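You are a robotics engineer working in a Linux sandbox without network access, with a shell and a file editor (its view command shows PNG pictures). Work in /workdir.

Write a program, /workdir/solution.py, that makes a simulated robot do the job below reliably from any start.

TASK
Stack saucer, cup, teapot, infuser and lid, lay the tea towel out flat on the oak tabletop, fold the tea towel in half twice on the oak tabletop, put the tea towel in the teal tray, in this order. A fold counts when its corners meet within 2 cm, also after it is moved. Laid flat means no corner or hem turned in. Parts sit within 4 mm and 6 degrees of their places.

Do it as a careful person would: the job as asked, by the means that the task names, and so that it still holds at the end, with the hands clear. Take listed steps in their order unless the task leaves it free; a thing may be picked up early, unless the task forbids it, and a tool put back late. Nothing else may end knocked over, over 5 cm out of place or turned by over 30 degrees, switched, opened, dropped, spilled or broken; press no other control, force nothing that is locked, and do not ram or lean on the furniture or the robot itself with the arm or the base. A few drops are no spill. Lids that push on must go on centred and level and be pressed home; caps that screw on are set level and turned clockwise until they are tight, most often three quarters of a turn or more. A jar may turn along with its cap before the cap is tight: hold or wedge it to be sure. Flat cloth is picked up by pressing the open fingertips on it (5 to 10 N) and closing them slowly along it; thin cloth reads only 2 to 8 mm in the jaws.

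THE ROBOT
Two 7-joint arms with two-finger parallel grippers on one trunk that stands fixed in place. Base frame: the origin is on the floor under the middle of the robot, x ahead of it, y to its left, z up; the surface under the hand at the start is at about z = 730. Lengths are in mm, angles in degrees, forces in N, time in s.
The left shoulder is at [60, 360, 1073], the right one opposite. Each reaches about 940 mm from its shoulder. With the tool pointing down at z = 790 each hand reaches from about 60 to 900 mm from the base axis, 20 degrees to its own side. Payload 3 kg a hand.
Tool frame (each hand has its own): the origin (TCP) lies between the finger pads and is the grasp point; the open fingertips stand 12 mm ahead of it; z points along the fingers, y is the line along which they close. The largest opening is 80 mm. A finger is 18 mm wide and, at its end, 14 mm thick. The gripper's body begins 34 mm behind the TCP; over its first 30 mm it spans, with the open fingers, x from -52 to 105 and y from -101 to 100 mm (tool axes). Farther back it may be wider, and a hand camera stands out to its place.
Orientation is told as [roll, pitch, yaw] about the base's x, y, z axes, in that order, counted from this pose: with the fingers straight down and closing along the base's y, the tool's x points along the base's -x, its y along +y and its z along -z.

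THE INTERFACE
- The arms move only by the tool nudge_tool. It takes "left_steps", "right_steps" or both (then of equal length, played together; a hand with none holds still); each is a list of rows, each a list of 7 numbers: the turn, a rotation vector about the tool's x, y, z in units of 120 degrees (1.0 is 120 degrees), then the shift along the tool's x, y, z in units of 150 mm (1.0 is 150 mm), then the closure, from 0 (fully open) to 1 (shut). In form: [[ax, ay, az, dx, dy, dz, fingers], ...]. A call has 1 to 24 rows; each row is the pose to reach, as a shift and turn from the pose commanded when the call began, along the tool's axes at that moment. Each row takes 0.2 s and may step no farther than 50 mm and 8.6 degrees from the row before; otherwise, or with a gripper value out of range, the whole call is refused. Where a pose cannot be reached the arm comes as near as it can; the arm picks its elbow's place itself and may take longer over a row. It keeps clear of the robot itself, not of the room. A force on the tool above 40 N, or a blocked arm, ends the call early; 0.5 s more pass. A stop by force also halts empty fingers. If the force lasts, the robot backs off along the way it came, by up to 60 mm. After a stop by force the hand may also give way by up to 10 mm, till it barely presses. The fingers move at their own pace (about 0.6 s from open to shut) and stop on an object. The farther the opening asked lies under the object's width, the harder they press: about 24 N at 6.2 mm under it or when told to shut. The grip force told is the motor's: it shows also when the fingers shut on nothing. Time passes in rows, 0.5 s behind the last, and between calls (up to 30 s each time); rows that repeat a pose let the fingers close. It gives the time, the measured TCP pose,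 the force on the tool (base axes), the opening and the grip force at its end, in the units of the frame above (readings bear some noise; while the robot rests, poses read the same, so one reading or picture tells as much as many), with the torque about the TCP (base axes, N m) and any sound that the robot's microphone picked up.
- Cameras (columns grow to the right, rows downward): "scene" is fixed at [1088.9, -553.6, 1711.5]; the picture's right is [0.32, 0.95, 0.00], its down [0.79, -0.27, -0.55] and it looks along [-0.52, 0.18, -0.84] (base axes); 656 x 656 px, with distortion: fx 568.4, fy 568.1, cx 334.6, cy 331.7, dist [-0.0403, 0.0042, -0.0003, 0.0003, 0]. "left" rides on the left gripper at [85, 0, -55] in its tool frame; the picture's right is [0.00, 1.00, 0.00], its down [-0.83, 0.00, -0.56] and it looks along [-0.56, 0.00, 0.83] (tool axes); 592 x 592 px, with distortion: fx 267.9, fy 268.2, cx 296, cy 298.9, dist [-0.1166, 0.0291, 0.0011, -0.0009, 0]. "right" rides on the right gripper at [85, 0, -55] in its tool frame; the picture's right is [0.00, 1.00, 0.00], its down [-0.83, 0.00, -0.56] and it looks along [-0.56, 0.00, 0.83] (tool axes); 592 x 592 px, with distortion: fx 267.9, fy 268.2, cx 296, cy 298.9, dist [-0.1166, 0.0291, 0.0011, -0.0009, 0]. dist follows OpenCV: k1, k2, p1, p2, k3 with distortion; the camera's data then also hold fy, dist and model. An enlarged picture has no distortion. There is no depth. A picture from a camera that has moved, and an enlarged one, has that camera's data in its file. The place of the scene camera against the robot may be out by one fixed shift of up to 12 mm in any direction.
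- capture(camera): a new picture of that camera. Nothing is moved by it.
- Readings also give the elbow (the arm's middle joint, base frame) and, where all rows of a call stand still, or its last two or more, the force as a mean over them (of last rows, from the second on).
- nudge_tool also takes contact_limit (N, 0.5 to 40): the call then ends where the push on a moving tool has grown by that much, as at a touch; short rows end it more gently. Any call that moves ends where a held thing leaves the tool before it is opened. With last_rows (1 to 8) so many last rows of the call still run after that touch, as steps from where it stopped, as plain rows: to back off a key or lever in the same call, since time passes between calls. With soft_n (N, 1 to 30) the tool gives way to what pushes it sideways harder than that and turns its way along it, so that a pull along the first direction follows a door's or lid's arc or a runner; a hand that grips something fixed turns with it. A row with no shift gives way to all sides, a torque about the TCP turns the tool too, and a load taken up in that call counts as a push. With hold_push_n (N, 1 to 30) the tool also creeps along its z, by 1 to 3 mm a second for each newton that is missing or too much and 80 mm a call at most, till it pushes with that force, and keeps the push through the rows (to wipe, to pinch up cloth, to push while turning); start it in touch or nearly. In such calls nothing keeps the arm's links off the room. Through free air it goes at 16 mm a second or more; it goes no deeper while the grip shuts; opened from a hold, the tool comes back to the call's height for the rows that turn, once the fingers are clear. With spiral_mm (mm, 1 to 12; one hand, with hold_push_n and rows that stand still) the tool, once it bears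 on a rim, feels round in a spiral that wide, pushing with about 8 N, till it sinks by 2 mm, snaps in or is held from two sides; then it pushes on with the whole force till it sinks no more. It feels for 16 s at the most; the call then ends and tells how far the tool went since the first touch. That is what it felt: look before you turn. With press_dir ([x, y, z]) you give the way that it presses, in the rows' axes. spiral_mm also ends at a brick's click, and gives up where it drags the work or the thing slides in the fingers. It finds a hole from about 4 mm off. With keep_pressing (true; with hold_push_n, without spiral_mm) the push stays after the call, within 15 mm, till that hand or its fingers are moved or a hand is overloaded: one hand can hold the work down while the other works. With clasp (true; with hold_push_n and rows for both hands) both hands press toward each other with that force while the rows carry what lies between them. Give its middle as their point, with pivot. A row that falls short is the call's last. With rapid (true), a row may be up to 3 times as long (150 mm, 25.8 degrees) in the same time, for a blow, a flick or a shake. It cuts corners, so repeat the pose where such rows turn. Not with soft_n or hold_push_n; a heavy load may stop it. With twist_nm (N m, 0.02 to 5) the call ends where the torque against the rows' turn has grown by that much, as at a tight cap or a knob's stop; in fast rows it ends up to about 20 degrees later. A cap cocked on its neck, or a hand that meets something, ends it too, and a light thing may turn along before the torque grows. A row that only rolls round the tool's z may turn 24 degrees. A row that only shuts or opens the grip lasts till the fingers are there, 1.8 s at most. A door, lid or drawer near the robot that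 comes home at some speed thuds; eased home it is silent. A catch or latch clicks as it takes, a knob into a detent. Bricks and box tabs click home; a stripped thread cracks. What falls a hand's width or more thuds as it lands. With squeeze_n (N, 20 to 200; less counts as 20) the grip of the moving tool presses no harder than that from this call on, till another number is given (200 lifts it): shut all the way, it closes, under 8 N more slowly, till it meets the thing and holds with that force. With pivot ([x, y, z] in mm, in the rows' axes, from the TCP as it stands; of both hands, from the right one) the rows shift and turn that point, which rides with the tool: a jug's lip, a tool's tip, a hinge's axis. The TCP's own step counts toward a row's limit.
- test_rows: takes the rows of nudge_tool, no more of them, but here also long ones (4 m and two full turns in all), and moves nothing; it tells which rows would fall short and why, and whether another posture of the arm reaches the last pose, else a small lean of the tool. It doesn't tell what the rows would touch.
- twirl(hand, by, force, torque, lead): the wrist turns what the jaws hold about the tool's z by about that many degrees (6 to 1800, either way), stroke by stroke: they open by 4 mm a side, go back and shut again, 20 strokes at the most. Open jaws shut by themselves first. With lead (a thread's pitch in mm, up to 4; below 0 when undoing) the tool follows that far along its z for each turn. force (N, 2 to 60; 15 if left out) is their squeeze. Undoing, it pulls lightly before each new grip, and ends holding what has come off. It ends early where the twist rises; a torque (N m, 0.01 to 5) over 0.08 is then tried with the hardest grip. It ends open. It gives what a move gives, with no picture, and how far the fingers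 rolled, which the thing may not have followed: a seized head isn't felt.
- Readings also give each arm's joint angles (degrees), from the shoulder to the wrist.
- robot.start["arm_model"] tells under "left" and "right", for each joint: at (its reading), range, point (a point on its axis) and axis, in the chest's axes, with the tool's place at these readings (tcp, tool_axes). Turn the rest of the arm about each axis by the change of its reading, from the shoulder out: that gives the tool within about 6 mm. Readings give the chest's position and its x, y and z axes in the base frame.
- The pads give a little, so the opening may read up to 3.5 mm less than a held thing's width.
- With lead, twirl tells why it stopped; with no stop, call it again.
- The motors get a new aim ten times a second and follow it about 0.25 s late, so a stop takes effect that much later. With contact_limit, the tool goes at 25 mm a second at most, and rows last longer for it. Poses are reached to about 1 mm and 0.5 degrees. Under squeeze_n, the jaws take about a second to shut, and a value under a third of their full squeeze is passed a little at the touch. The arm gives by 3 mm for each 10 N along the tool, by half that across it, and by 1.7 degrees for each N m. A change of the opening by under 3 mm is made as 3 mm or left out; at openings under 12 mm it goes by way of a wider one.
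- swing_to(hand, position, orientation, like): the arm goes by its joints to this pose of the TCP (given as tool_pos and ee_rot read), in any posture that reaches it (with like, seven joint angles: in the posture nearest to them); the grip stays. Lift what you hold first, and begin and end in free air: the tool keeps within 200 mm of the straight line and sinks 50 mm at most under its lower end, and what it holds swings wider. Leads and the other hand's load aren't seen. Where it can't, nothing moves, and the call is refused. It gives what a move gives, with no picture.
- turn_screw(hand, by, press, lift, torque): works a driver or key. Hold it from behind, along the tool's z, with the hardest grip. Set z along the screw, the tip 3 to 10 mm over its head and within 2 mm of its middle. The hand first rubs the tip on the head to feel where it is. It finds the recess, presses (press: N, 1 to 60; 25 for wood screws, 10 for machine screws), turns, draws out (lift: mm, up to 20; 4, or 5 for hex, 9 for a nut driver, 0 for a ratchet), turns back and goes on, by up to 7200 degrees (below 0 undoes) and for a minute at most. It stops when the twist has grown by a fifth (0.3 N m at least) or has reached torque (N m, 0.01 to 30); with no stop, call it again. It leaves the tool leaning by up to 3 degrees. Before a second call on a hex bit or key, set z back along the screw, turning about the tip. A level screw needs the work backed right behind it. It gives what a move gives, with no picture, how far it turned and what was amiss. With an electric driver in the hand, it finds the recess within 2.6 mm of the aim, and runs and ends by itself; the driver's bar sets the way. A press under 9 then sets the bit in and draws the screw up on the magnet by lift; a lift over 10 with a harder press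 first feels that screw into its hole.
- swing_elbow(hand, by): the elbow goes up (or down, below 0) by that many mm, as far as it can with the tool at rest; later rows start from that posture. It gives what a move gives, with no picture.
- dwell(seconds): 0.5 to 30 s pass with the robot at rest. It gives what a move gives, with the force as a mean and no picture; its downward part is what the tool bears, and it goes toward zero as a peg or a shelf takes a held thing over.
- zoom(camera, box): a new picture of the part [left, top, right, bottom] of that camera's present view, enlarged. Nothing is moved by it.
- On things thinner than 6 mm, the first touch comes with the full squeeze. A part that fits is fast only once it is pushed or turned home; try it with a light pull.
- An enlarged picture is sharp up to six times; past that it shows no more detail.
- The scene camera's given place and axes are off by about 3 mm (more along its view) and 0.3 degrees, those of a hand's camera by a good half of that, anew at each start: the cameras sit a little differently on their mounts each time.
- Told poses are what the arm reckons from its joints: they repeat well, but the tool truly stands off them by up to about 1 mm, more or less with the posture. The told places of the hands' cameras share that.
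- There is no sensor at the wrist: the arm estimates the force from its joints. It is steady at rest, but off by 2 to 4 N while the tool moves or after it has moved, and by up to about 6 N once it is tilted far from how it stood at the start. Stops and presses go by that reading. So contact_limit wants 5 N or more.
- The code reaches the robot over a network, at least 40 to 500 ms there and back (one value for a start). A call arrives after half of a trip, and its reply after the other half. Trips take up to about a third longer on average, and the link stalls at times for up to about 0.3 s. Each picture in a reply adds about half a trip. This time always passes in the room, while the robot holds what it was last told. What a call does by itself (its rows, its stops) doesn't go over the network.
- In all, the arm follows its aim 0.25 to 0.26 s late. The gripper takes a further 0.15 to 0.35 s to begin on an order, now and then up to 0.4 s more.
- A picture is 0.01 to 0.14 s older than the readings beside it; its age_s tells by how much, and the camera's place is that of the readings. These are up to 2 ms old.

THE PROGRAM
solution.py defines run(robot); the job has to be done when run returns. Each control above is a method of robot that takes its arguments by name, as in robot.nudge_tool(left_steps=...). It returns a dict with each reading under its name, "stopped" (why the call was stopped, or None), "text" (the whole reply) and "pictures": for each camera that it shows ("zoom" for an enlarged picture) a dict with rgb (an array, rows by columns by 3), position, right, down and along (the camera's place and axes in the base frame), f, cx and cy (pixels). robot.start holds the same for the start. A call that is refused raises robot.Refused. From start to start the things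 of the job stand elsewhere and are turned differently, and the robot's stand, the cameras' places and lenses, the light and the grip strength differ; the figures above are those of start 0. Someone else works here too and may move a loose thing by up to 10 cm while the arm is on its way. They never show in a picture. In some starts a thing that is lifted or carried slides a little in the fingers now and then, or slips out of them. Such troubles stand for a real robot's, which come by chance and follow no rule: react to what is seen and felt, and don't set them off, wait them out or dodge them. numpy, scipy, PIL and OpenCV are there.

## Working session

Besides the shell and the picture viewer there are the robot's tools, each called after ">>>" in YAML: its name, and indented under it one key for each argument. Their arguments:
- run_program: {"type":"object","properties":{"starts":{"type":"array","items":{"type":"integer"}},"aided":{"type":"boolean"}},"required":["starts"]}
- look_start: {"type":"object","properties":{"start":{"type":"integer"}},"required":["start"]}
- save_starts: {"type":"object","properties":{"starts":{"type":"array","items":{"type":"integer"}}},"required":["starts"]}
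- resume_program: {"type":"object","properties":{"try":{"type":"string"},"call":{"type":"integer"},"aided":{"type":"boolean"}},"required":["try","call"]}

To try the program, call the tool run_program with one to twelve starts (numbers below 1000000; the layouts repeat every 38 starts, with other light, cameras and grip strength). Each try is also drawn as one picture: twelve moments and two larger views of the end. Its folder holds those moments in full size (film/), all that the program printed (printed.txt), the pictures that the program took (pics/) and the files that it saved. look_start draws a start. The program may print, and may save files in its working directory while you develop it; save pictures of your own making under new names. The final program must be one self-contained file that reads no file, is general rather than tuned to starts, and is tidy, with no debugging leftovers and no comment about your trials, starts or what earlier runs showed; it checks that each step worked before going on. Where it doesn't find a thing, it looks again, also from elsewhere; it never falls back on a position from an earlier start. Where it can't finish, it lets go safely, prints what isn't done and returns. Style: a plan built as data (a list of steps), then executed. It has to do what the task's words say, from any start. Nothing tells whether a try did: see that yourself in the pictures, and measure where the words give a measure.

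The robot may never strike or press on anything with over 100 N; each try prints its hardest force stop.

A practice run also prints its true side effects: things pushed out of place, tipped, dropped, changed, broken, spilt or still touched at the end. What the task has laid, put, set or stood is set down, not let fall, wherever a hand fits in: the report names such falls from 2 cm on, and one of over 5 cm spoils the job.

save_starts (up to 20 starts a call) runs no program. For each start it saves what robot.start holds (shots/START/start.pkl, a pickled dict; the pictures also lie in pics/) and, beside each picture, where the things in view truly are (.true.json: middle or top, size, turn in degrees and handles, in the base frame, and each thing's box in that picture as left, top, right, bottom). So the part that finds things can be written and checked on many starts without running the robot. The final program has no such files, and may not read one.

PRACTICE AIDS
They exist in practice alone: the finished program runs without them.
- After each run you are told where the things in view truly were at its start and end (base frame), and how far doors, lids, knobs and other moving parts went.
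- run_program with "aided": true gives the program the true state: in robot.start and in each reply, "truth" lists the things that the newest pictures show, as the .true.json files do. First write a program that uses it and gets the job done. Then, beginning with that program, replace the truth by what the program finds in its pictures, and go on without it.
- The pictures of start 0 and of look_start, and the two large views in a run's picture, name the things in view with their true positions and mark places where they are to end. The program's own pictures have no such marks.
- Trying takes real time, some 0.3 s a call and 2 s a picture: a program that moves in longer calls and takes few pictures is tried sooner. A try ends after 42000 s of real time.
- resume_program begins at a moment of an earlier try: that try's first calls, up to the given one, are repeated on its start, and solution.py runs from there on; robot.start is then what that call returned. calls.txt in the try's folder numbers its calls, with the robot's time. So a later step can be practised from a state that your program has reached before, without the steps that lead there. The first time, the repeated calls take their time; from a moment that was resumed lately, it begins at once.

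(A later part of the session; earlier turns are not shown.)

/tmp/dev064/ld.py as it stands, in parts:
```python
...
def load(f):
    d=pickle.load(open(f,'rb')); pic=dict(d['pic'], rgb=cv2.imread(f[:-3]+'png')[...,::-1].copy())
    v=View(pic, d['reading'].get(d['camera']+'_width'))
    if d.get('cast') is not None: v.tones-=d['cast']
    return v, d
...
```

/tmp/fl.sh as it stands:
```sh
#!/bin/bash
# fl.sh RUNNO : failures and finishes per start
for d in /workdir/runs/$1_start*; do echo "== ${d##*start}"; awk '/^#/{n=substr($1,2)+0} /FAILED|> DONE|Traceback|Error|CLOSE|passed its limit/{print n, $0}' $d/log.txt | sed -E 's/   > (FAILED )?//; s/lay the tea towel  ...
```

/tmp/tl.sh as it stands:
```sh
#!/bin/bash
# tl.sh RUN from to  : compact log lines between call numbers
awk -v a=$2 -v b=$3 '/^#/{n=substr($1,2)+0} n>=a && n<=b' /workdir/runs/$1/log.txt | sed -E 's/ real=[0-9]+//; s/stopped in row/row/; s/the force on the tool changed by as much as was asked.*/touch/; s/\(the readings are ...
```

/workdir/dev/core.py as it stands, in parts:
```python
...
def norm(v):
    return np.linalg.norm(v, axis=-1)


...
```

>>> run_program:
  starts: [0,4,32,43,8]
  aided: true

```text
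start 0: the program ran to its end; ended at 858 s after 413 calls; force stops 1, the hardest at 40 N; side effects: none; picture: runs/068_start0/film.png
truly, at the start (base frame, mm): blue-rimmed saucer middle [385.0, -170.0, 741.0], turned -90.0 degrees; wide teacup middle [520.0, -170.0, 759.0], turned 90.0 degrees; little teapot middle [608.0, -93.0, 770.0], turned -90.0 degrees; tea infuser middle [455.0, -47.0, 758.0], turned -90.0 degrees; teapot lid middle [368.0, -47.0, 748.0], turned -90.0 degrees; tea towel middle [549.0, -422.0, 750.0], its own corners [[488.0, -400.0, 737.0], [448.0, -464.0, 731.0], [528.0, -448.0, 758.0], [670.0, -305.0, 731.0]], 26% lying open; oak tabletop top [561.0, -400.0, 730.0], turned -90.0 degrees; basket top [493.0, -701.0, 734.0], turned -92.0 degrees; wooden tea tray middle [490.0, -122.0, 737.0], turned -90.0 degrees; pepper mill middle [950.0, 110.0, 960.0], turned 0.0 degrees; coffee mill middle [990.0, -130.0, 982.0], turned 0.0 degrees; coffee mill drawer middle [990.0, -157.0, 944.0], slid to -0.0 (shut 0.0, open 70.0); teal tray middle [493.0, -701.0, 747.0], turned -92.0 degrees; coffee mill crank middle [1048.0, -130.0, 1088.0], turned to -0.0 degrees (shut 0.0, open 360.0)
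truly, at the end (base frame, mm): blue-rimmed saucer middle [385.0, -170.0, 741.0], turned -90.0 degrees; wide teacup middle [521.0, -170.0, 759.0], turned 89.0 degrees; little teapot middle [608.0, -93.0, 770.0], turned -90.0 degrees; tea infuser middle [455.0, -47.0, 758.0], turned -90.0 degrees; teapot lid middle [368.0, -47.0, 748.0], turned -90.0 degrees; tea towel middle [780.0, -547.0, 751.0], its own corners [[769.0, -498.0, 731.0], [740.0, -579.0, 731.0], [743.0, -564.0, 806.0], [832.0, -457.0, 731.0]], 20% lying open; oak tabletop top [561.0, -400.0, 730.0], turned -90.0 degrees; basket top [494.0, -701.0, 734.0], turned -92.0 degrees; teal tray middle [494.0, -701.0, 747.0], turned -92.0 degrees
truly, parts that move: coffee mill drawer slides from 0 (shut) to 70 (open) mm: -0 at the start, -0 to -0 on the way, -0 at the end; coffee mill crank turns from 0 (shut) to 360 (open) degrees: -0 at the start, -0 to -0 on the way, -0 at the end
Not done: fold the tea towel in half again
Not done: put the tea towel in the teal tray

start 4: the program ran to its end; ended at 805 s after 416 calls; force stops 0; side effects: none; picture: runs/068_start4/film.png
truly, at the start (base frame, mm): blue-rimmed saucer middle [435.0, -170.0, 741.0], turned -90.0 degrees; wide teacup middle [570.0, -170.0, 759.0], turned 90.0 degrees; little teapot middle [658.0, -93.0, 770.0], turned -90.0 degrees; tea infuser middle [505.0, -47.0, 758.0], turned -90.0 degrees; teapot lid middle [418.0, -47.0, 748.0], turned -90.0 degrees; tea towel middle [592.0, -403.0, 752.0], its own corners [[519.0, -380.0, 735.0], [491.0, -449.0, 731.0], [581.0, -465.0, 762.0], [677.0, -289.0, 731.0]], 21% lying open; oak tabletop top [611.0, -400.0, 730.0], turned -90.0 degrees; basket top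 [490.0, -695.0, 734.0], turned -95.0 degrees; teal tray middle [490.0, -695.0, 747.0], turned -95.0 degrees; wooden tea tray middle [540.0, -122.0, 737.0], turned -90.0 degrees
truly, at the end (base frame, mm): blue-rimmed saucer middle [435.0, -170.0, 741.0], turned -90.0 degrees; wide teacup middle [570.0, -170.0, 759.0], turned 90.0 degrees; little teapot middle [658.0, -93.0, 770.0], turned -90.0 degrees; tea infuser middle [505.0, -47.0, 758.0], turned -90.0 degrees; teapot lid middle [418.0, -47.0, 748.0], turned -90.0 degrees; tea towel middle [841.0, -551.0, 755.0], its own corners [[851.0, -490.0, 738.0], [780.0, -606.0, 731.0], [808.0, -581.0, 782.0], [921.0, -495.0, 701.0]], 18% lying open; oak tabletop top [611.0, -400.0, 730.0], turned -90.0 degrees; basket top [491.0, -696.0, 734.0], turned -95.0 degrees; teal tray middle [491.0, -696.0, 747.0], turned -95.0 degrees
truly, parts that move: coffee mill drawer slides from 0 (shut) to 70 (open) mm: -0 at the start, -0 to -0 on the way, -0 at the end
Not done: put the tea towel in the teal tray

start 32: the program ran to its end; ended at 846 s after 438 calls; force stops 0; side effects: none; picture: runs/068_start32/film.png
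truly, at the start (base frame, mm): blue-rimmed saucer middle [324.0, -133.0, 741.0], turned -86.0 degrees; wide teacup middle [459.0, -124.0, 759.0], turned 94.0 degrees; little teapot middle [544.0, 5.0, 771.0], turned 4.0 degrees; tea infuser middle [385.0, -6.0, 758.0], turned -86.0 degrees; teapot lid middle [299.0, -12.0, 748.0], turned -86.0 degrees; tea towel middle [474.0, -356.0, 747.0], its own corners [[418.0, -343.0, 735.0], [388.0, -444.0, 738.0], [404.0, -369.0, 766.0], [535.0, -228.0, 731.0]], 30% lying open; oak tabletop top [511.0, -350.0, 730.0], turned -90.0 degrees; basket top [416.0, -652.0, 734.0], turned -86.0 degrees; wooden tea tray middle [426.0, -78.0, 737.0], turned -86.0 degrees; teal tray middle [416.0, -652.0, 747.0], turned -86.0 degrees
truly, at the end (base frame, mm): blue-rimmed saucer middle [324.0, -133.0, 741.0], turned -86.0 degrees; wide teacup middle [459.0, -124.0, 759.0], turned 94.0 degrees; little teapot middle [544.0, 5.0, 771.0], turned 4.0 degrees; tea infuser middle [385.0, -6.0, 758.0], turned -86.0 degrees; teapot lid middle [299.0, -12.0, 748.0], turned -86.0 degrees; tea towel middle [747.0, -507.0, 755.0], its own corners [[732.0, -509.0, 731.0], [733.0, -560.0, 747.0], [697.0, -451.0, 731.0], [718.0, -445.0, 732.0]], 18% lying open; oak tabletop top [511.0, -350.0, 730.0], turned -90.0 degrees; basket top [416.0, -652.0, 734.0], turned -86.0 degrees; teal tray middle [416.0, -652.0, 747.0], turned -86.0 degrees
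truly, parts that move: coffee mill drawer slides from 0 (shut) to 70 (open) mm: -0 at the start, -0 to -0 on the way, -0 at the end; coffee mill crank turns from 0 (shut) to 360 (open) degrees: -0 at the start, -0 to -0 on the way, -0 at the end
Not done: lay the tea towel out flat
Not done: fold the tea towel in half
Not done: fold the tea towel in half again
Not done: put the tea towel in the teal tray

start 43: the program ran to its end; ended at 880 s after 471 calls; force stops 0; side effects: none; picture: runs/068_start43/film.png
truly, at the start (base frame, mm): blue-rimmed saucer middle [435.0, -170.0, 741.0], turned -90.0 degrees; wide teacup middle [570.0, -170.0, 759.0], turned 90.0 degrees; little teapot middle [658.0, -93.0, 770.0], turned -90.0 degrees; tea infuser middle [505.0, -47.0, 758.0], turned -90.0 degrees; teapot lid middle [418.0, -47.0, 748.0], turned -90.0 degrees; tea towel middle [579.0, -414.0, 753.0], its own corners [[542.0, -364.0, 732.0], [471.0, -417.0, 731.0], [526.0, -453.0, 768.0], [708.0, -379.0, 749.0]], 22% lying open; oak tabletop top [611.0, -400.0, 730.0], turned -90.0 degrees; basket top [543.0, -700.0, 734.0], turned -89.0 degrees; wooden tea tray middle [540.0, -122.0, 737.0], turned -90.0 degrees; teal tray middle [543.0, -700.0, 747.0], turned -89.0 degrees
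truly, at the end (base frame, mm): blue-rimmed saucer middle [435.0, -170.0, 741.0], turned -90.0 degrees; wide teacup middle [570.0, -170.0, 759.0], turned 90.0 degrees; little teapot middle [658.0, -93.0, 770.0], turned -90.0 degrees; tea infuser middle [505.0, -47.0, 758.0], turned -90.0 degrees; teapot lid middle [418.0, -47.0, 748.0], turned -90.0 degrees; tea towel middle [838.0, -550.0, 753.0], its own corners [[802.0, -527.0, 731.0], [777.0, -543.0, 731.0], [781.0, -571.0, 782.0], [893.0, -538.0, 664.0]], 18% lying open; oak tabletop top [611.0, -400.0, 730.0], turned -90.0 degrees; basket top [543.0, -700.0, 734.0], turned -89.0 degrees; teal tray middle [543.0, -700.0, 747.0], turned -89.0 degrees
truly, parts that move: coffee mill drawer slides from 0 (shut) to 70 (open) mm: -0 at the start, -0 to -0 on the way, -0 at the end
Not done: lay the tea towel out flat
Not done: fold the tea towel in half
Not done: fold the tea towel in half again
Not done: put the tea towel in the teal tray

start 8: the program ran to its end; ended at 907 s after 531 calls; force stops 0; side effects: none; picture: runs/068_start8/film.png
truly, at the start (base frame, mm): blue-rimmed saucer middle [381.0, -177.0, 741.0], turned -89.0 degrees; wide teacup middle [516.0, -175.0, 759.0], turned 91.0 degrees; little teapot middle [602.0, -97.0, 770.0], turned -89.0 degrees; tea infuser middle [449.0, -53.0, 758.0], turned -89.0 degrees; teapot lid middle [362.0, -54.0, 748.0], turned -89.0 degrees; tea towel middle [504.0, -381.0, 749.0], its own corners [[431.0, -366.0, 731.0], [418.0, -447.0, 739.0], [505.0, -446.0, 765.0], [608.0, -248.0, 731.0]], 26% lying open; oak tabletop top [561.0, -400.0, 730.0], turned -90.0 degrees; basket top [475.0, -712.0, 734.0], turned -90.0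 degrees; wooden tea tray middle [485.0, -127.0, 737.0], turned -89.0 degrees; pepper mill middle [950.0, 110.0, 960.0], turned 0.0 degrees; coffee mill middle [990.0, -130.0, 982.0], turned 0.0 degrees; coffee mill drawer middle [990.0, -157.0, 944.0], slid to -0.0 (shut 0.0, open 70.0); teal tray middle [475.0, -712.0, 747.0], turned -90.0 degrees
truly, at the end (base frame, mm): blue-rimmed saucer middle [381.0, -177.0, 741.0], turned -89.0 degrees; wide teacup middle [516.0, -175.0, 759.0], turned 91.0 degrees; little teapot middle [602.0, -97.0, 770.0], turned -89.0 degrees; tea infuser middle [449.0, -53.0, 758.0], turned -89.0 degrees; teapot lid middle [362.0, -54.0, 748.0], turned -89.0 degrees; tea towel middle [796.0, -555.0, 753.0], its own corners [[758.0, -515.0, 731.0], [744.0, -578.0, 731.0], [789.0, -577.0, 764.0], [869.0, -538.0, 711.0]], 17% lying open; oak tabletop top [561.0, -400.0, 730.0], turned -90.0 degrees; basket top [475.0, -712.0, 734.0], turned -90.0 degrees; teal tray middle [475.0, -712.0, 747.0], turned -90.0 degrees
truly, parts that move: coffee mill drawer slides from 0 (shut) to 70 (open) mm: -0 at the start, -0 to -0 on the way, -0 at the end
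Not done: lay the tea towel out flat
Not done: fold the tea towel in half
Not done: fold the tea towel in half again
Not done: put the tea towel in the teal tray
```

```bash
cd /workdir; /tmp/fl.sh 068 | cut -c1-1000
```

```text
== 0
90 CLOSE right 359|122 CLOSE right 319|144 DONE 295|177 CLOSE right 418|204 FLAT a corner or hem of tw is turned in 419|208 SPIKE L 40|208 CLOSE right 309|264 CLOSE right 359|295 CLOSE right 319|317 DONE 657
== 32
53 CLOSE right 413|90 CLOSE right 409|107 CLOSE right 373|134 FOLD again the hands did not get through with tw 254|220 FLAT no way was found to spread tw 413|248 CLOSE right 429|283 FLAT a corner or hem of tw is turned in 540|298 FLAT tw did not open on the table 578|380 CLOSE right 412|397 CLOSE right 373|422 FOLD again the hands did not get through with tw 814
== 4
89 CLOSE right 383|146 DONE 285|241 CLOSE right 383|298 DONE 575|385 CLOSE right 379
== 43
95 CLOSE right 387|129 CLOSE right 373|151 DONE 293|178 FLAT the hands did not get through with tw 342|224 FLAT the hands did not get through with tw 423|276 FLAT the hands did not get through with tw 511|288 FLAT the hands did not get through with tw 519|342 CLOSE right 427|377 FLAT a corner or hem of tw is turned in 693|383 CLOSE right 364|432 CLOSE right 383|454 FOLD again the hands did not get through with tw 849
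== 8
80 FLAT a corner or hem of tw is turned in 146|84 CLOSE right 309|110 FLAT a corner or hem of tw is turned in 211|205 CLOSE right 359|216 FOLD again the hands do not get to tw 408|327 CLOSE right 373|361 CLOSE right 300|383 DONE 705|431 CLOSE right 422|448 FLAT no way was found to spread tw 797|512 FLAT no way was found to spread tw 872
```

```bash
cd /workdir; /tmp/tl.sh 064_start541 39 66 260 | sed 's/TRUE.*//' | cut -c1-230
```

```text
#39 zoom right 
>sight cup[true [399.4,87.4,764.0] y-138 t0] foot[402.8,85.7,736.6] tilt[-4.5,2.3] h222 0.49 1.00
>measure cup[true [399.4,87.4,764.0] y-138 t0] foot[400.3,88.3,736.2] tilt[-0.1,-0.5] h223
>seated cup[true [399.4,87.4,764.0] y-138 t0] [6.8,6.9,0.0] 0.00
>STEP stand the teapot on the cup 58.70 89
>plan teapot[true [496.0,293.0,770.0] y-45 t0] (16.84 left 315.00 1.00 0.00 89.00)
#41 R[21] [283.1,-627.0,1091.6] [0.1,0.1,-50.0] F[-0.4,0.2,0.8] w80.1/0 t=65.2 
#43 L[17] [400.1,87.6,883.4] [-0.1,0.1,-29.8] F[-0.8,0.9,0.0] w80.1/0 t=69.6 
#44 capture left 
#45 zoom left 
>sight cup[true [399.4,87.4,764.0] y-138 t0] foot[396.8,89.7,743.3] tilt[-4.1,2.0] h223 0.49 1.00
#46 L[11] [400.3,88.0,883.5] [0.0,-0.2,150.1] F[-1.2,0.2,0.1] w80.1/0 t=73.3 
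#47 zoom left 
>sight cup[true [399.4,87.4,764.0] y-138 t0] foot[401.2,86.5,742.3] tilt[2.0,-1.4] h224 0.57 1.00
>measure cup[true [399.4,87.4,764.0] y-138 t0] foot[399.0,88.1,742.8] tilt[-1.1,0.3] h223
>plan teapot[true [496.0,293.0,770.0] y-45 t0] (10.74 left 180.00 1.00 0.00 89.00)
#49 L[21] [483.6,238.3,896.1] [-0.1,0.0,-52.3] F[-1.2,-0.5,-0.8] w80.1/0 t=79.4 
#50 L[8] [497.4,294.9,899.5] [-0.3,0.0,0.2] F[-1.7,0.2,-0.3] w80.1/0 t=81.6 
#51 zoom left 
>sight teapot[true [496.0,293.0,770.0] y-45 t0] foot[492.2,293.8,741.1] tilt[-0.6,-0.7] h134 0.64 0.96
#52 L[11] [497.6,294.4,899.6] [0.1,0.1,179.7] F[-0.7,0.2,0.4] w80.1/0 t=85.1 
#53 zoom left 
>sight teapot[true [496.0,293.0,770.0] y-45 t0] foot[500.2,292.4,741.2] tilt[0.5,0.5] h136 0.63 0.93
>measure teapot[true [496.0,293.0,770.0] y-45 t0] foot[496.2,293.1,741.1] tilt[-0.1,-0.1] h135
>plan teapot[true [496.0,293.0,770.0] y-45 t0] (7.64 left 180.00 1.00 0.00 88.00)
#54 L[5] [495.9,293.2,863.1] [0.1,0.0,179.9] F[-0.9,1.6,0.4] w62.1/0 t=87.7 
#55 L[3] [496.2,293.1,833.1] [0.1,0.1,179.9] F[-0.3,1.6,-0.3] w62.1/0 t=89.7 
#56 L[4] [496.6,292.7,811.1] [0.1,0.1,179.9] F[-1.1,0.8,1.1] w62.1/0 t=91.7 STOP row 4 (left hand): touch
#57 L[1] [495.3,293.1,813.4] [0.1,0.1,179.9] F[-0.7,0.7,-1.0] w62.1/0 t=92.5 
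#58 L[1] [495.4,293.2,814.4] [0.0,0.2,179.9] F[-1.13,1.0,2.1] w52.5/28 t=94.2 
#59 L[21] [404.5,95.8,883.4] [0.0,-0.1,-95.5] F[-0.2,1.1,-1.0] w0.0/8 t=98.8 STOP row 20 (left hand): the held thing left the tool; the commanded pose is now the measured one
#60 L[1] [404.5,96.0,883.2] [0.0,-0.2,-95.5] F[-0.36,1.29,-1.04] w61.5/0 t=100.2 
#61 L[3] [404.7,95.6,953.4] [0.0,-0.2,-95.5] F[-0.4,1.1,-2.5] w61.5/0 t=101.4 
#63 L[5] [392.2,30.0,983.2] [0.2,17.1,-99.8] F[-0.3,0.8,0.5] w79.6/0 t=103.4 
#64 capture left 
#66 L[5] [471.0,119.9,982.7] [-0.1,16.7,-79.8] F[-1.5,0.8,0.0] w79.6/0 t=105.6 
```

```bash
cd /workdir; cat /tmp/cr.py | head -20; python - <<'E'
import pickle,cv2,numpy as np
ims=[]
for n in (64,67,70):
    try:
        d=pickle.load(open('runs/064_start541/shots/%03d.pkl'%n,'rb')); ims.append(cv2.imread('runs/064_start541/shots/%03d.png'%n))
        for k in ('little teapot','wide teacup','blue-rimmed saucer'): print(n,{a:b for a,b in d['truth'][k].items() if a not in('box','name')})
    except Exception as e: print(e)
cv2.imwrite('view/a.png',np.hstack(ims[:2]))
E
grep -l "left the tool" runs/0[3-6]*/log.txt | wc -l; grep -h -E "FAILED (stand|put the (inf|lid))" runs/0[4-6]*/log.txt | sed -E 's/ [0-9.]+$//' | sort | uniq -c
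```

```text
# crops round the towel from saved pictures: cr.py cols size RUN:N ...
import sys,pickle,cv2,numpy as np
cols,size=int(sys.argv[1]),int(sys.argv[2]); ims=[]
for a in sys.argv[3:]:
    run,n=a.split(':'); f='/workdir/runs/%s/shots/%03d'%(run,int(n)); im=cv2.imread(f+'.png'); d=pickle.load(open(f+'.pkl','rb'))
    if d['control']=='capture' and d['camera']!='scene':
        x=im.astype(float); m=((np.log(x[...,1]+4)*2-np.log(x[...,0]+4)-np.log(x[...,2]+4))>0.7).astype(np.uint8)
        k,lab,st,_=cv2.connectedComponentsWithStats(m)
        if k>1:
            i=1+np.argmax(st[1:,4]); x0,y0,w,h=st[i,:4]; r=max(w,h)//2+14; cx,cy=x0+w//2,y0+h//2
            im=cv2.copyMakeBorder(im,400,400,400,400,0)[cy-r+400:cy+r+400,cx-r+400:cx+r+400]
    im=cv2.resize(im,(size,size),interpolation=cv2.INTER_CUBIC if im.shape[0]<size else cv2.INTER_AREA); cv2.putText(im,a[-9:],(4,16),0,0.5,(0,0,255),1); ims.append(im)
ims+=[np.zeros_like(ims[0])]*(-len(ims)%cols)
cv2.imwrite('/workdir/view/a.png',np.vstack([np.hstack(ims[i:i+cols]) for i in range(0,len(ims),cols)]))
64 {'centre': [418.0, 112.0, 825.0], 'size': [168.0, 100.0, 72.0], 'yaw': 31.0, 'tilt': 0, 'foot_top_z': [789.0, 861.0]}
64 {'centre': [389.0, 78.0, 764.0], 'size': [118.0, 90.0, 50.0], 'yaw': -138.0, 'tilt': 0, 'foot_top_z': [739.0, 789.0]}
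64 {'centre': [399.0, 86.0, 741.0], 'size': [120.0, 117.0, 15.0], 'yaw': -43.0, 'tilt': 0, 'foot_top_z': [734.0, 749.0]}
67 {'centre': [418.0, 112.0, 825.0], 'size': [168.0, 100.0, 72.0], 'yaw': 31.0, 'tilt': 0, 'foot_top_z': [789.0, 861.0]}
67 {'centre': [389.0, 78.0, 764.0], 'size': [118.0, 90.0, 50.0], 'yaw': -138.0, 'tilt': 0, 'foot_top_z': [739.0, 789.0]}
67 {'centre': [399.0, 86.0, 741.0], 'size': [120.0, 117.0, 15.0], 'yaw': -43.0, 'tilt': 0, 'foot_top_z': [734.0, 749.0]}
70 {'centre': [418.0, 112.0, 825.0], 'size': [168.0, 100.0, 72.0], 'yaw': 31.0, 'tilt': 0, 'foot_top_z': [789.0, 861.0]}
70 {'centre': [389.0, 78.0, 764.0], 'size': [118.0, 90.0, 50.0], 'yaw': -138.0, 'tilt': 0, 'foot_top_z': [739.0, 789.0]}
70 {'centre': [399.0, 86.0, 741.0], 'size': [120.0, 117.0, 15.0], 'yaw': -43.0, 'tilt': 0, 'foot_top_z': [734.0, 749.0]}
45
      3    > FAILED put the infuser in the teapot no hand can take the infuser to its place
      2    > FAILED put the infuser in the teapot the infuser could not be measured
      1    > FAILED put the infuser in the teapot the infuser does not sit on the teapot
      3    > FAILED put the infuser in the teapot the infuser slipped out of the fingers
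      1    > FAILED put the infuser in the teapot the infuser was not gripped
      2    > FAILED put the lid on the infuser the lid slipped out of the fingers
      2    > FAILED put the lid on the infuser the lid was not gripped
      4    > FAILED stand the cup on the saucer the cup does not sit on the saucer
      3    > FAILED stand the teapot on the cup the cup was not found
      1    > FAILED stand the teapot on the cup the teapot does not sit on the cup
      4    > FAILED stand the teapot on the cup the teapot slipped out of the fingers
      1    > FAILED stand the teapot on the cup the teapot was not found
```

View /workdir/view/a.png

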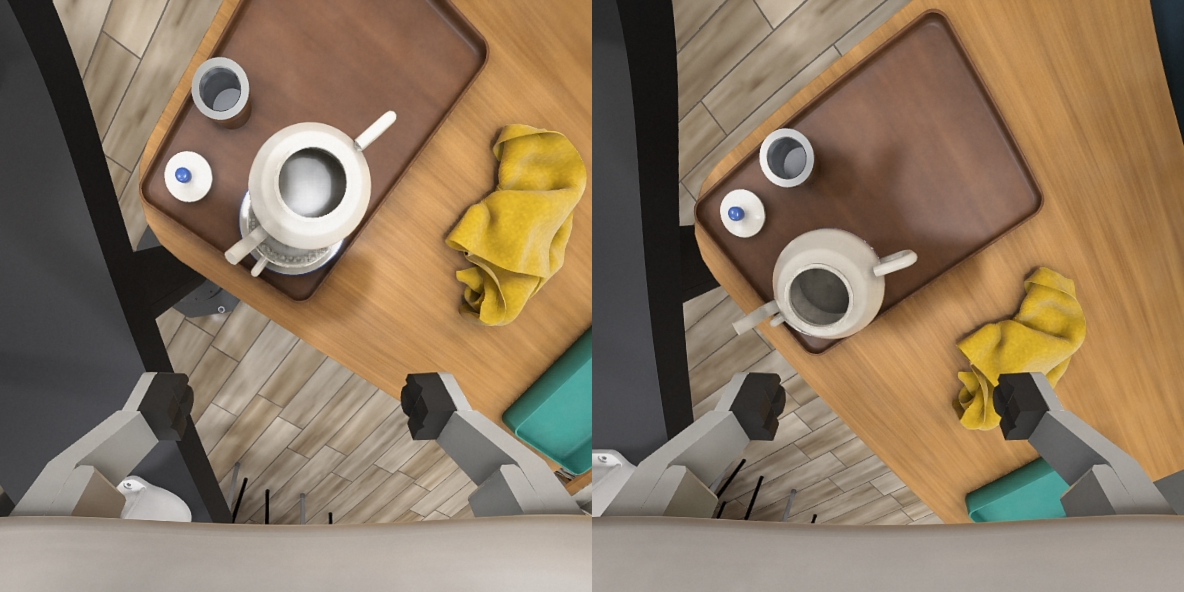

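```bash
cd /workdir; cat dev/tea.py; sed -n 1,128p dev/sight.py | grep -n "^def \|^class " 
```

```text
# ---------------------------------------------------------------- finding the tea things

DARKER, BRIGHTER, BLUER, WHITER, EITHER = (0.2, 0.2, -1.0), (0, 0, 1.0), (-0.5, -0.9, -0.3), (0.5, 0.9, 0.3), None


@dataclass(frozen=True)
class Part:
    """A round part, measured from the middle of its foot.

    rims: circles that show as edges: radius, height, the change of tone going outward, weight, and the
        range of elevations, in the plane through the axis, from which they show.
    marks: circles that lie on one kind of surface: radius, height, kind.
    limbs: points (radius, height) on the handle; a negative radius is on the spout.
    seat: how far above this part's foot the next one stands.
    grip: the grasp point's radius and height, and how far the fingers lean toward the axis there.
    jaws: the opening to come with, and the width that the held part reads.
    """
    name: str
    radius: float
    height: float
    seat: float
    rims: tuple
    marks: tuple
    grip: tuple = ()
    jaws: tuple = ()
    limbs: tuple = ()


SAUCER = Part("saucer", 61.0, 15.0, 5.0,
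              rims=((59.3, 15.0, BLUER, 1.0, 0, 180), (61.0, 15.0, WHITER, 0.5, 92, 180)),
              marks=((20, 7, "china"), (42, 11, "china"), (54, 14, "china"), (68, 10, "wood")))
CUP = Part("cup", 45.0, 50.0, 42.0,
           rims=((45.1, 50.0, DARKER, 1.0, 0, 180), (41.9, 48.5, EITHER, 0.3, 0, 180),
                 (45.1, 43.0, BLUER, 1.0, 0, 78), (45.1, 38.0, WHITER, 1.0, 0, 78)),
           marks=((10, 50, "grey"), (28, 50, "grey"), (40, 50, "grey"), (52, 45, "wood")),
           grip=(42.8, 42.0, 5.0), jaws=(26.0, 5.0),
           limbs=((52, 42), (58, 43), (64, 40), (68, 30)))
TEAPOT = Part("teapot", 50.0, 72.0, 32.0,
              rims=((22.5, 70.5, BRIGHTER, 1.0, 100, 180), (22.5, 70.5, BRIGHTER, 1.0, 80, 100),
                    (24.0, 72.0, BRIGHTER, 0.5, 0, 80), (50.0, 36.0, EITHER, 1.0, 90, 116),
                    (50.0, 18.0, EITHER, 1.0, 55, 88), (50.0, 22.0, BLUER, 1.0, 0, 70)),
              marks=((8, 71, "dark"), (18, 71, "dark"), (29, 67, "china"), (43, 48, "grey"), (57, 30, "wood")),
              grip=(0.0, 79.5, 0.0), jaws=(62.0, 52.5),
              limbs=((57, 53), (66, 56), (76, 55), (82, 42), (79, 27), (66, 22),
                     (-56, 35), (-63, 42), (-66, 52), (-72, 62)))
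INFUSER = Part("infuser", 26.6, 49.0, 42.0,
               rims=((26.6, 49.0, EITHER, 1.0, 0, 180), (19.4, 49.0, EITHER, 0.6, 0, 180),
                     (17.8, 47.5, EITHER, 0.6, 0, 180), (26.6, 39.5, EITHER, 0.7, 0, 70),
                     (21.5, 0.0, EITHER, 0.7, 0, 70)),
               marks=((6, 48, "dark"), (14, 48, "dark"), (23, 49, "grey"), (34, 44, "wood")),
               grip=(0.0, 51.0, 0.0), jaws=(68.0, 52.0))
LID = Part("lid", 27.0, 29.0, 0.0,
           rims=((27.0, 10.0, DARKER, 1.0, 85, 180), (27.0, 7.0, DARKER, 1.0, 0, 85),
                 (7.75, 24.0, WHITER, 0.4, 70, 115)),
           marks=((3, 27, "blue"), (17, 12, "china"), (24, 10, "china"), (33, 8, "wood")),
           grip=(0.0, 29.0, 0.0), jaws=(36.0, 15.0))
PARTS = (SAUCER, CUP, TEAPOT, INFUSER, LID)


@dataclass
class Placing:
    """Where a part is: the middle of its foot, its axis, and the heading of its handle."""
    foot: np.ndarray
    axis: np.ndarray
    handle: float = 0.0

    def at(self, height):
        return self.foot + self.axis * height

    def tilt(self):
        return float(np.degrees(np.arccos(np.clip(self.axis[2], -1, 1))))


def spokes(axis, count):
    first = unit(np.cross(axis, np.eye(3)[np.argmin(np.abs(axis))]))
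    angles = np.arange(count)[:, None] * 2 * np.pi / count
    return np.cos(angles) * first + np.sin(angles) * np.cross(axis, first)


def surfaces(view):
    """For each kind of surface, how much each pixel looks like it."""
    red, yellow, light = np.moveaxis(view.tones, -1, 0)
    warmth = 1.5 * red + yellow
    blue = ramp(-yellow, 0.2, 0.45)
    grey = ramp(-np.abs(warmth + 0.08), -0.36, -0.22) * (1 - blue)
    shade = np.median(light[warmth > 0.45]) if np.any(warmth > 0.45) else np.median(light)
    bright = ramp(light, shade - 0.1, shade + 0.3)
    return dict(china=grey * bright, grey=grey, dark=grey * (1 - ramp(light, shade + 0.1, shade + 0.55)),
                blue=blue, wood=ramp(warmth, 0.16, 0.3))


def mark_match(views, kinds, part, feet, axis=UP, on_ground=True):
    """From 0 to 1, how well the pictures show the part standing at each of these places."""
    matches = []
    for radius, height, kind in part.marks if on_ground else part.marks[:-1]:
        points = feet[..., None, :] + axis * height + spokes(axis, 16) * radius
        values, count = pooled(views, [images[kind] for images in kinds], points)
        matches.append(np.where(count > 0, values, 0.3).mean(-1))
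    matches += matches[-1:] * on_ground
    return np.exp(np.log(np.array(matches) * 0.9 + 0.1).mean(0))


def rim_match(view, gradient, part, foot, axis, gain):
    """From 0 to 1, how well the picture's edges follow the rims of the part at this place."""
    outward = spokes(axis, 72)
    table = np.array([(r, h, weight, low, high) for r, h, _, weight, low, high in part.rims])[:, None]
    points = foot + axis * table[..., 1:2] + outward * table[..., :1]
    sight = view.origin - points
    elevation = np.degrees(np.arctan2(sight @ axis, np.sum(sight * outward, -1)))
    pixels = view.project(points)
    along = np.roll(pixels, 1, 1) - np.roll(pixels, -1, 1)
    normal = along[..., ::-1] * [1, -1] / np.maximum(np.linalg.norm(along, axis=-1, keepdims=True), 1e-6)
    (across, seen), (down, _) = view.sample(gradient[0], points), view.sample(gradient[1], points)
    change = across * normal[..., :1] + down * normal[..., 1:]
    strength = np.array([np.linalg.norm(row, axis=-1) if rim[2] is None else row @ rim[2]
                         for rim, row in zip(part.rims, change)])
    strength = np.maximum(strength, 0) * gain
    weight = table[..., 2] * seen * ramp(elevation - table[..., 3], -2, 2) * ramp(table[..., 4] - elevation, -2, 2)
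    return float(np.sum(weight * strength / (strength + 1)) / max(weight.sum(), 30.0))


def fit_part(view, part, guess, search=6.0):
    """Refines a placing until the part's rims lie on the picture's edges. Gives it with the match."""
    middle, axis = guess.at(part.height * 0.8), guess.axis
    scale = view.focal[0] / norm(middle - view.origin)
    first, second = spokes(axis, 4)[:2]

    def placing(x):
        tilted = unit(axis + (first * x[3] + second * x[4]) / 40.0)
        return Placing(middle + x[:3] - tilted * part.height * 0.8, tilted, guess.handle)

    x, match = np.zeros(5), 0.0
    for blur in (1.6, 0.7, 0.3):
        sigma = max(blur * scale, 0.5)
        smooth = cv2.GaussianBlur(view.tones, (0, 0), sigma)
        gradient = [cv2.Sobel(smooth, cv2.CV_32F, *order) / 8 * np.hypot(sigma, 1.2) for order in ((1, 0), (0, 1))]

        def cost(y):
            trial = placing(y)
            return 2e-4 * (y[2:] @ y[2:]) - rim_match(view, gradient, part, trial.foot, trial.axis, 12.0)

        if blur > 1.0:
            shifts = np.arange(-search, search + 0.1, 2.0)
            x = min((np.array([*(first * a + second * b), 0.0, 0.0]) for a in shifts for b in shifts), key=cost)
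        for _ in range(2):
            simplex = x + np.vstack([np.zeros(5), np.eye(5) * blur * 1.5])
            best = optimize.minimize(cost, x, method="Nelder-Mead",
                                     options=dict(initial_simplex=simplex, xatol=0.03, fatol=1e-4, maxfev=350))
            x, match = best.x, -best.fun
    return placing(x), match


def likely_places(views, kinds, part, table):
    """The few places on the table where the pictures look most like the part, each with its match."""
    feet = table.grid(TABLE_HALF[0] - part.radius / 2, TABLE_HALF[1] - part.radius / 2, 4.0, 3.0).reshape(-1, 3)
    _, height, kind = part.marks[1]
    feet = feet[pooled(views, [images[kind] for images in kinds], feet + (part.marks[1][0], 0, height))[0] > 0.3]
    feet = feet[table.local(feet)[:, 1] > -150.0]
    match = mark_match(views, kinds, part, feet) if len(feet) else np.zeros(1)
    places = []
    while len(places) < 4 and match.max() > 0.7:
        near = np.linalg.norm(feet - feet[np.argmax(match)], axis=-1) < part.radius
        places.append((match.max(), feet[near & (match > 0.97 * match.max())].mean(0)))
        match[near] = 0.0
    return places


def search_parts(views, parts, table, taken=()):
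    """The likeliest placings of these parts that keep clear of each other; parts that don't show are left out."""
    kinds = [surfaces(view) for view in views]
    best, found = 0.0, {}
    for choice in product(*[likely_places(views, kinds, part, table) + [None] for part in parts]):
        chosen = {part: place for part, place in zip(parts, choice) if place}
        feet = [(part, foot) for part, (_, foot) in chosen.items()]
        worth = sum((match - 0.55) * part.radius for part, (match, _) in chosen.items())
        if worth > best and all(norm((p - q)[:2]) > 0.8 * (a.radius + b.radius)
                                for i, (a, p) in enumerate(feet) for b, q in [*feet[:i], *taken]):
            best, found = worth, {part: Placing(foot, UP) for part, foot in feet}
    return found


def handle_heading(views, part, placing):
    """The heading along which the pictures show the part's handle."""
    headings = np.arange(0.0, 360.0, 2.0)
    outward = np.array([bearing(angle) for angle in headings])[:, None]
    sideways, limbs = np.cross(UP, outward), np.array(part.limbs, float)
    points = placing.foot + outward * limbs[:, :1] + placing.axis * limbs[:, 1:]
    images = [surfaces(view)["china"] for view in views]
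    on, left, right = (pooled(views, images, points + sideways * offset)[0] for offset in (0.0, 10.0, -10.0))
    return float(headings[np.argmax(ndimage.gaussian_filter1d((on - 0.4 * (left + right)).mean(1), 1.5, mode="wrap"))])
14:class Frame:
37:def tealness(view):
41:def woodness(view):
45:def brownness(view):
50:def colour_cast(view, table):
57:def pooled(views, images, points):
64:def outline_contrast(views, images, frame, half, band, sides, h=0.0):
76:def fit_rectangle(score, frame, reach):
86:def best_rectangle(views, images, around, angles, half, band, span, h=0.0):
103:def find_table(views):
115:def find_tray(views, table, likeness, half, rim):
```

```bash
cd /workdir; for f in $(grep -l -E "FAILED.*(teapot|lid|infuser|cup) slipped|teapot was not found" runs/0[3-6]*/log.txt); do echo "== $f"; grep -E "left the tool" $f | head -1 | cut -c1-130;  grep -E "FAILED (stand|put the (inf|lid))" $f | cut -c12-90 | head -4; done 2>&1 | head -70
```

```text
== runs/035_start2/log.txt
#70 nudge_tool L[16] [317.2, 253.5, 884.3] [0.0, 19.9, -45.0] F[0.7, -0.9, -1.8] w0.0/20 t=154.8 real=9 STOP stopped in row 5 (lef
== runs/062_start468/log.txt
#59 nudge_tool L[21] [494.6, 354.4, 883.7] [-0.1, 0.3, -123.1] F[-0.1, -1.7, -0.2] w0.0/33 t=103.8 real=8 STOP stopped in row 5 (l
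 stand the teapot on the cup the teapot slipped out of the fingers 108.40
 stand the teapot on the cup the teapot slipped out of the fingers 141.30
== runs/062_start482/log.txt
#130 nudge_tool L[21] [549.7, 250.5, 883.8] [0.5, 9.6, -103.1] F[1.0, -1.1, -0.5] w0.0/12 t=221.1 real=9 STOP stopped in row 5 (le
 stand the cup on the saucer the cup does not sit on the saucer 65.10
 stand the teapot on the cup the teapot does not sit on the cup 169.80
 stand the teapot on the cup the teapot slipped out of the fingers 225.80
 put the lid on the infuser the lid was not gripped 347.10
== runs/062_start488/log.txt
#80 nudge_tool R[16] [377.9, -25.2, 918.6] [0.1, 0.1, -150.1] F[2.5, 0.6, -1.2] w12.6/0 t=123.2 real=9 STOP stopped in row 8 (righ
 put the infuser in the teapot the infuser slipped out of the fingers 127.70
== runs/064_start539/log.txt
#85 nudge_tool L[16] [553.8, 355.1, 865.5] [0.0, 0.0, -135.1] F[0.4, 1.8, -0.4] w15.5/0 t=124.2 real=2 STOP stopped in row 4 (left
 put the infuser in the teapot the infuser slipped out of the fingers 128.90
 put the infuser in the teapot the infuser slipped out of the fingers 168.00
 put the lid on the infuser the lid was not gripped 234.60
 put the lid on the infuser the lid slipped out of the fingers 264.30
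== runs/064_start541/log.txt
#59 nudge_tool L[21] [404.5, 95.8, 883.4] [0.0, -0.1, -95.5] F[-0.2, 1.1, -1.0] w0.0/8 t=98.8 real=6 STOP stopped in row 20 (left 
 stand the teapot on the cup the teapot was not found 123.20
 stand the teapot on the cup the cup was not found 142.30
 stand the teapot on the cup the cup was not found 161.60
 stand the teapot on the cup the cup was not found 180.70
== runs/064_start561/log.txt
#59 nudge_tool L[20] [541.1, 388.7, 883.0] [1.5, -5.5, -150.4] F[0.0, 2.6, -2.9] w27.3/0 t=101.5 real=2 STOP stopped in row 5 (lef
 stand the teapot on the cup the teapot slipped out of the fingers 106.30
```

```bash
cd /workdir; cat > /tmp/st.py <<'E'
# st.py RUNNO... : true offsets of each part from its base, from the last saved truth
import sys,glob,pickle,numpy as np
N=['blue-rimmed saucer','wide teacup','little teapot','tea infuser','teapot lid']
for r in sys.argv[1:]:
  for d in sorted(glob.glob('/workdir/runs/%s_start*'%r),key=lambda x:int(x.split('start')[1])):
    fs=sorted(glob.glob(d+'/shots/*.pkl'),key=lambda f:int(f.split('/')[-1][:-4]))
    if not fs: continue
    T=pickle.load(open(fs[-1],'rb'))['truth']
    if not all(n in T for n in N): continue
    C=[np.array(T[n]['centre'],float) for n in N]; y=np.radians(T[N[1]]['yaw']); C[1][:2]-=14*np.array([np.cos(y),np.sin(y)])
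    print(d.split('start')[1],[round(float(np.linalg.norm((b-a)[:2])),1) for a,b in zip(C,C[1:])],'from saucer',[round(float(np.linalg.norm((b-C[0])[:2])),1) for b in C[2:]],'z',[int(c[2]-C[0][2]) for c in C[1:]],'tilt',[T[n]['tilt'] for n in N])
E
python /tmp/st.py 062 064
```

```text
456 [2.1, 1.3, 1.0, 1.0] from saucer [3.0, 3.2, 4.1] z [23, 76, 96, 128] tilt [0, 0, 0, 0, 0]
457 [1.6, 1.3, 0.0, 1.0] from saucer [2.8, 2.8, 3.6] z [23, 76, 96, 128] tilt [0, 0, 0, 0, 0]
458 [1.7, 2.1, 1.4, 1.4] from saucer [2.8, 3.2, 4.5] z [23, 76, 96, 128] tilt [0, 0, 0, 0, 0]
459 [1.5, 1.1, 1.0, 0.0] from saucer [2.2, 2.8, 2.8] z [23, 76, 96, 128] tilt [0, 0, 0, 0, 0]
460 [1.0, 1.0, 1.0, 1.0] from saucer [2.0, 2.2, 2.0] z [23, 76, 96, 128] tilt [0, 0, 0, 0, 0]
463 [2.2, 2.1, 1.0, 0.0] from saucer [3.6, 4.2, 4.2] z [23, 76, 96, 128] tilt [0, 0, 0, 0, 0]
465 [0.9, 0.9, 1.4, 0.0] from saucer [0.0, 1.4, 1.4] z [23, 76, 96, 128] tilt [0, 0, 0, 0, 0]
466 [2.0, 1.6, 1.4, 125.4] from saucer [3.6, 3.6, 124.2] z [23, 76, 96, 7] tilt [0, 0, 0, 0, 0]
468 [1.1, 1.6, 1.4, 1.0] from saucer [2.2, 1.0, 2.0] z [23, 76, 96, 128] tilt [0, 0, 0, 0, 0]
471 [2.0, 1.4, 1.0, 1.0] from saucer [3.2, 3.0, 3.2] z [23, 76, 96, 128] tilt [0, 0, 0, 0, 0]
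482 [1.1, 1.0, 1.4, 1.0] from saucer [2.0, 3.2, 4.1] z [23, 76, 96, 128] tilt [0, 0, 0, 0, 0]
488 [2.2, 1.0, 2.0, 1.0] from saucer [3.2, 5.1, 5.4] z [23, 76, 96, 128] tilt [0, 0, 0, 0, 0]
532 [2.0, 2.0, 1.0, 1.0] from saucer [4.0, 4.1, 5.1] z [23, 76, 96, 128] tilt [0, 0, 0, 0, 0]
533 [1.0, 1.4, 1.4, 0.0] from saucer [1.0, 1.0, 1.0] z [23, 76, 96, 128] tilt [0, 0, 0, 0, 0]
534 [2.3, 0.6, 1.0, 1.0] from saucer [2.8, 3.6, 4.5] z [23, 76, 96, 128] tilt [0, 0, 0, 0, 0]
536 [1.3, 1.2, 1.0, 1.0] from saucer [2.2, 2.0, 1.0] z [23, 76, 96, 128] tilt [0, 0, 0, 0, 0]
539 [1.0, 1.2, 2.8, 0.0] from saucer [2.2, 4.1, 4.1] z [23, 76, 96, 128] tilt [0, 0, 0, 0, 0]
540 [2.2, 1.0, 2.2, 0.0] from saucer [3.2, 5.0, 5.0] z [23, 76, 96, 128] tilt [0, 0, 0, 0, 0]
541 [1.4, 30.9, 123.3, 87.7] from saucer [32.2, 139.1, 127.0] z [23, 84, 17, 7] tilt [0, 0, 0, 0, 0]
542 [0.5, 0.6, 1.0, 1.4] from saucer [1.0, 1.4, 2.0] z [23, 76, 96, 128] tilt [0, 0, 0, 0, 0]
547 [0.0, 0.0, 1.4, 1.0] from saucer [0.0, 1.4, 1.0] z [23, 76, 96, 128] tilt [0, 0, 0, 0, 0]
558 [1.0, 2.2, 1.0, 0.0] from saucer [3.2, 2.2, 2.2] z [23, 76, 96, 128] tilt [0, 0, 0, 0, 0]
561 [0.9, 1.3, 0.0, 1.0] from saucer [1.0, 1.0, 1.4] z [23, 76, 96, 128] tilt [0, 0, 0, 0, 0]
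564 [2.7, 1.0, 1.0, 1.0] from saucer [3.6, 4.2, 5.0] z [23, 76, 96, 128] tilt [0, 0, 0, 0, 0]
```

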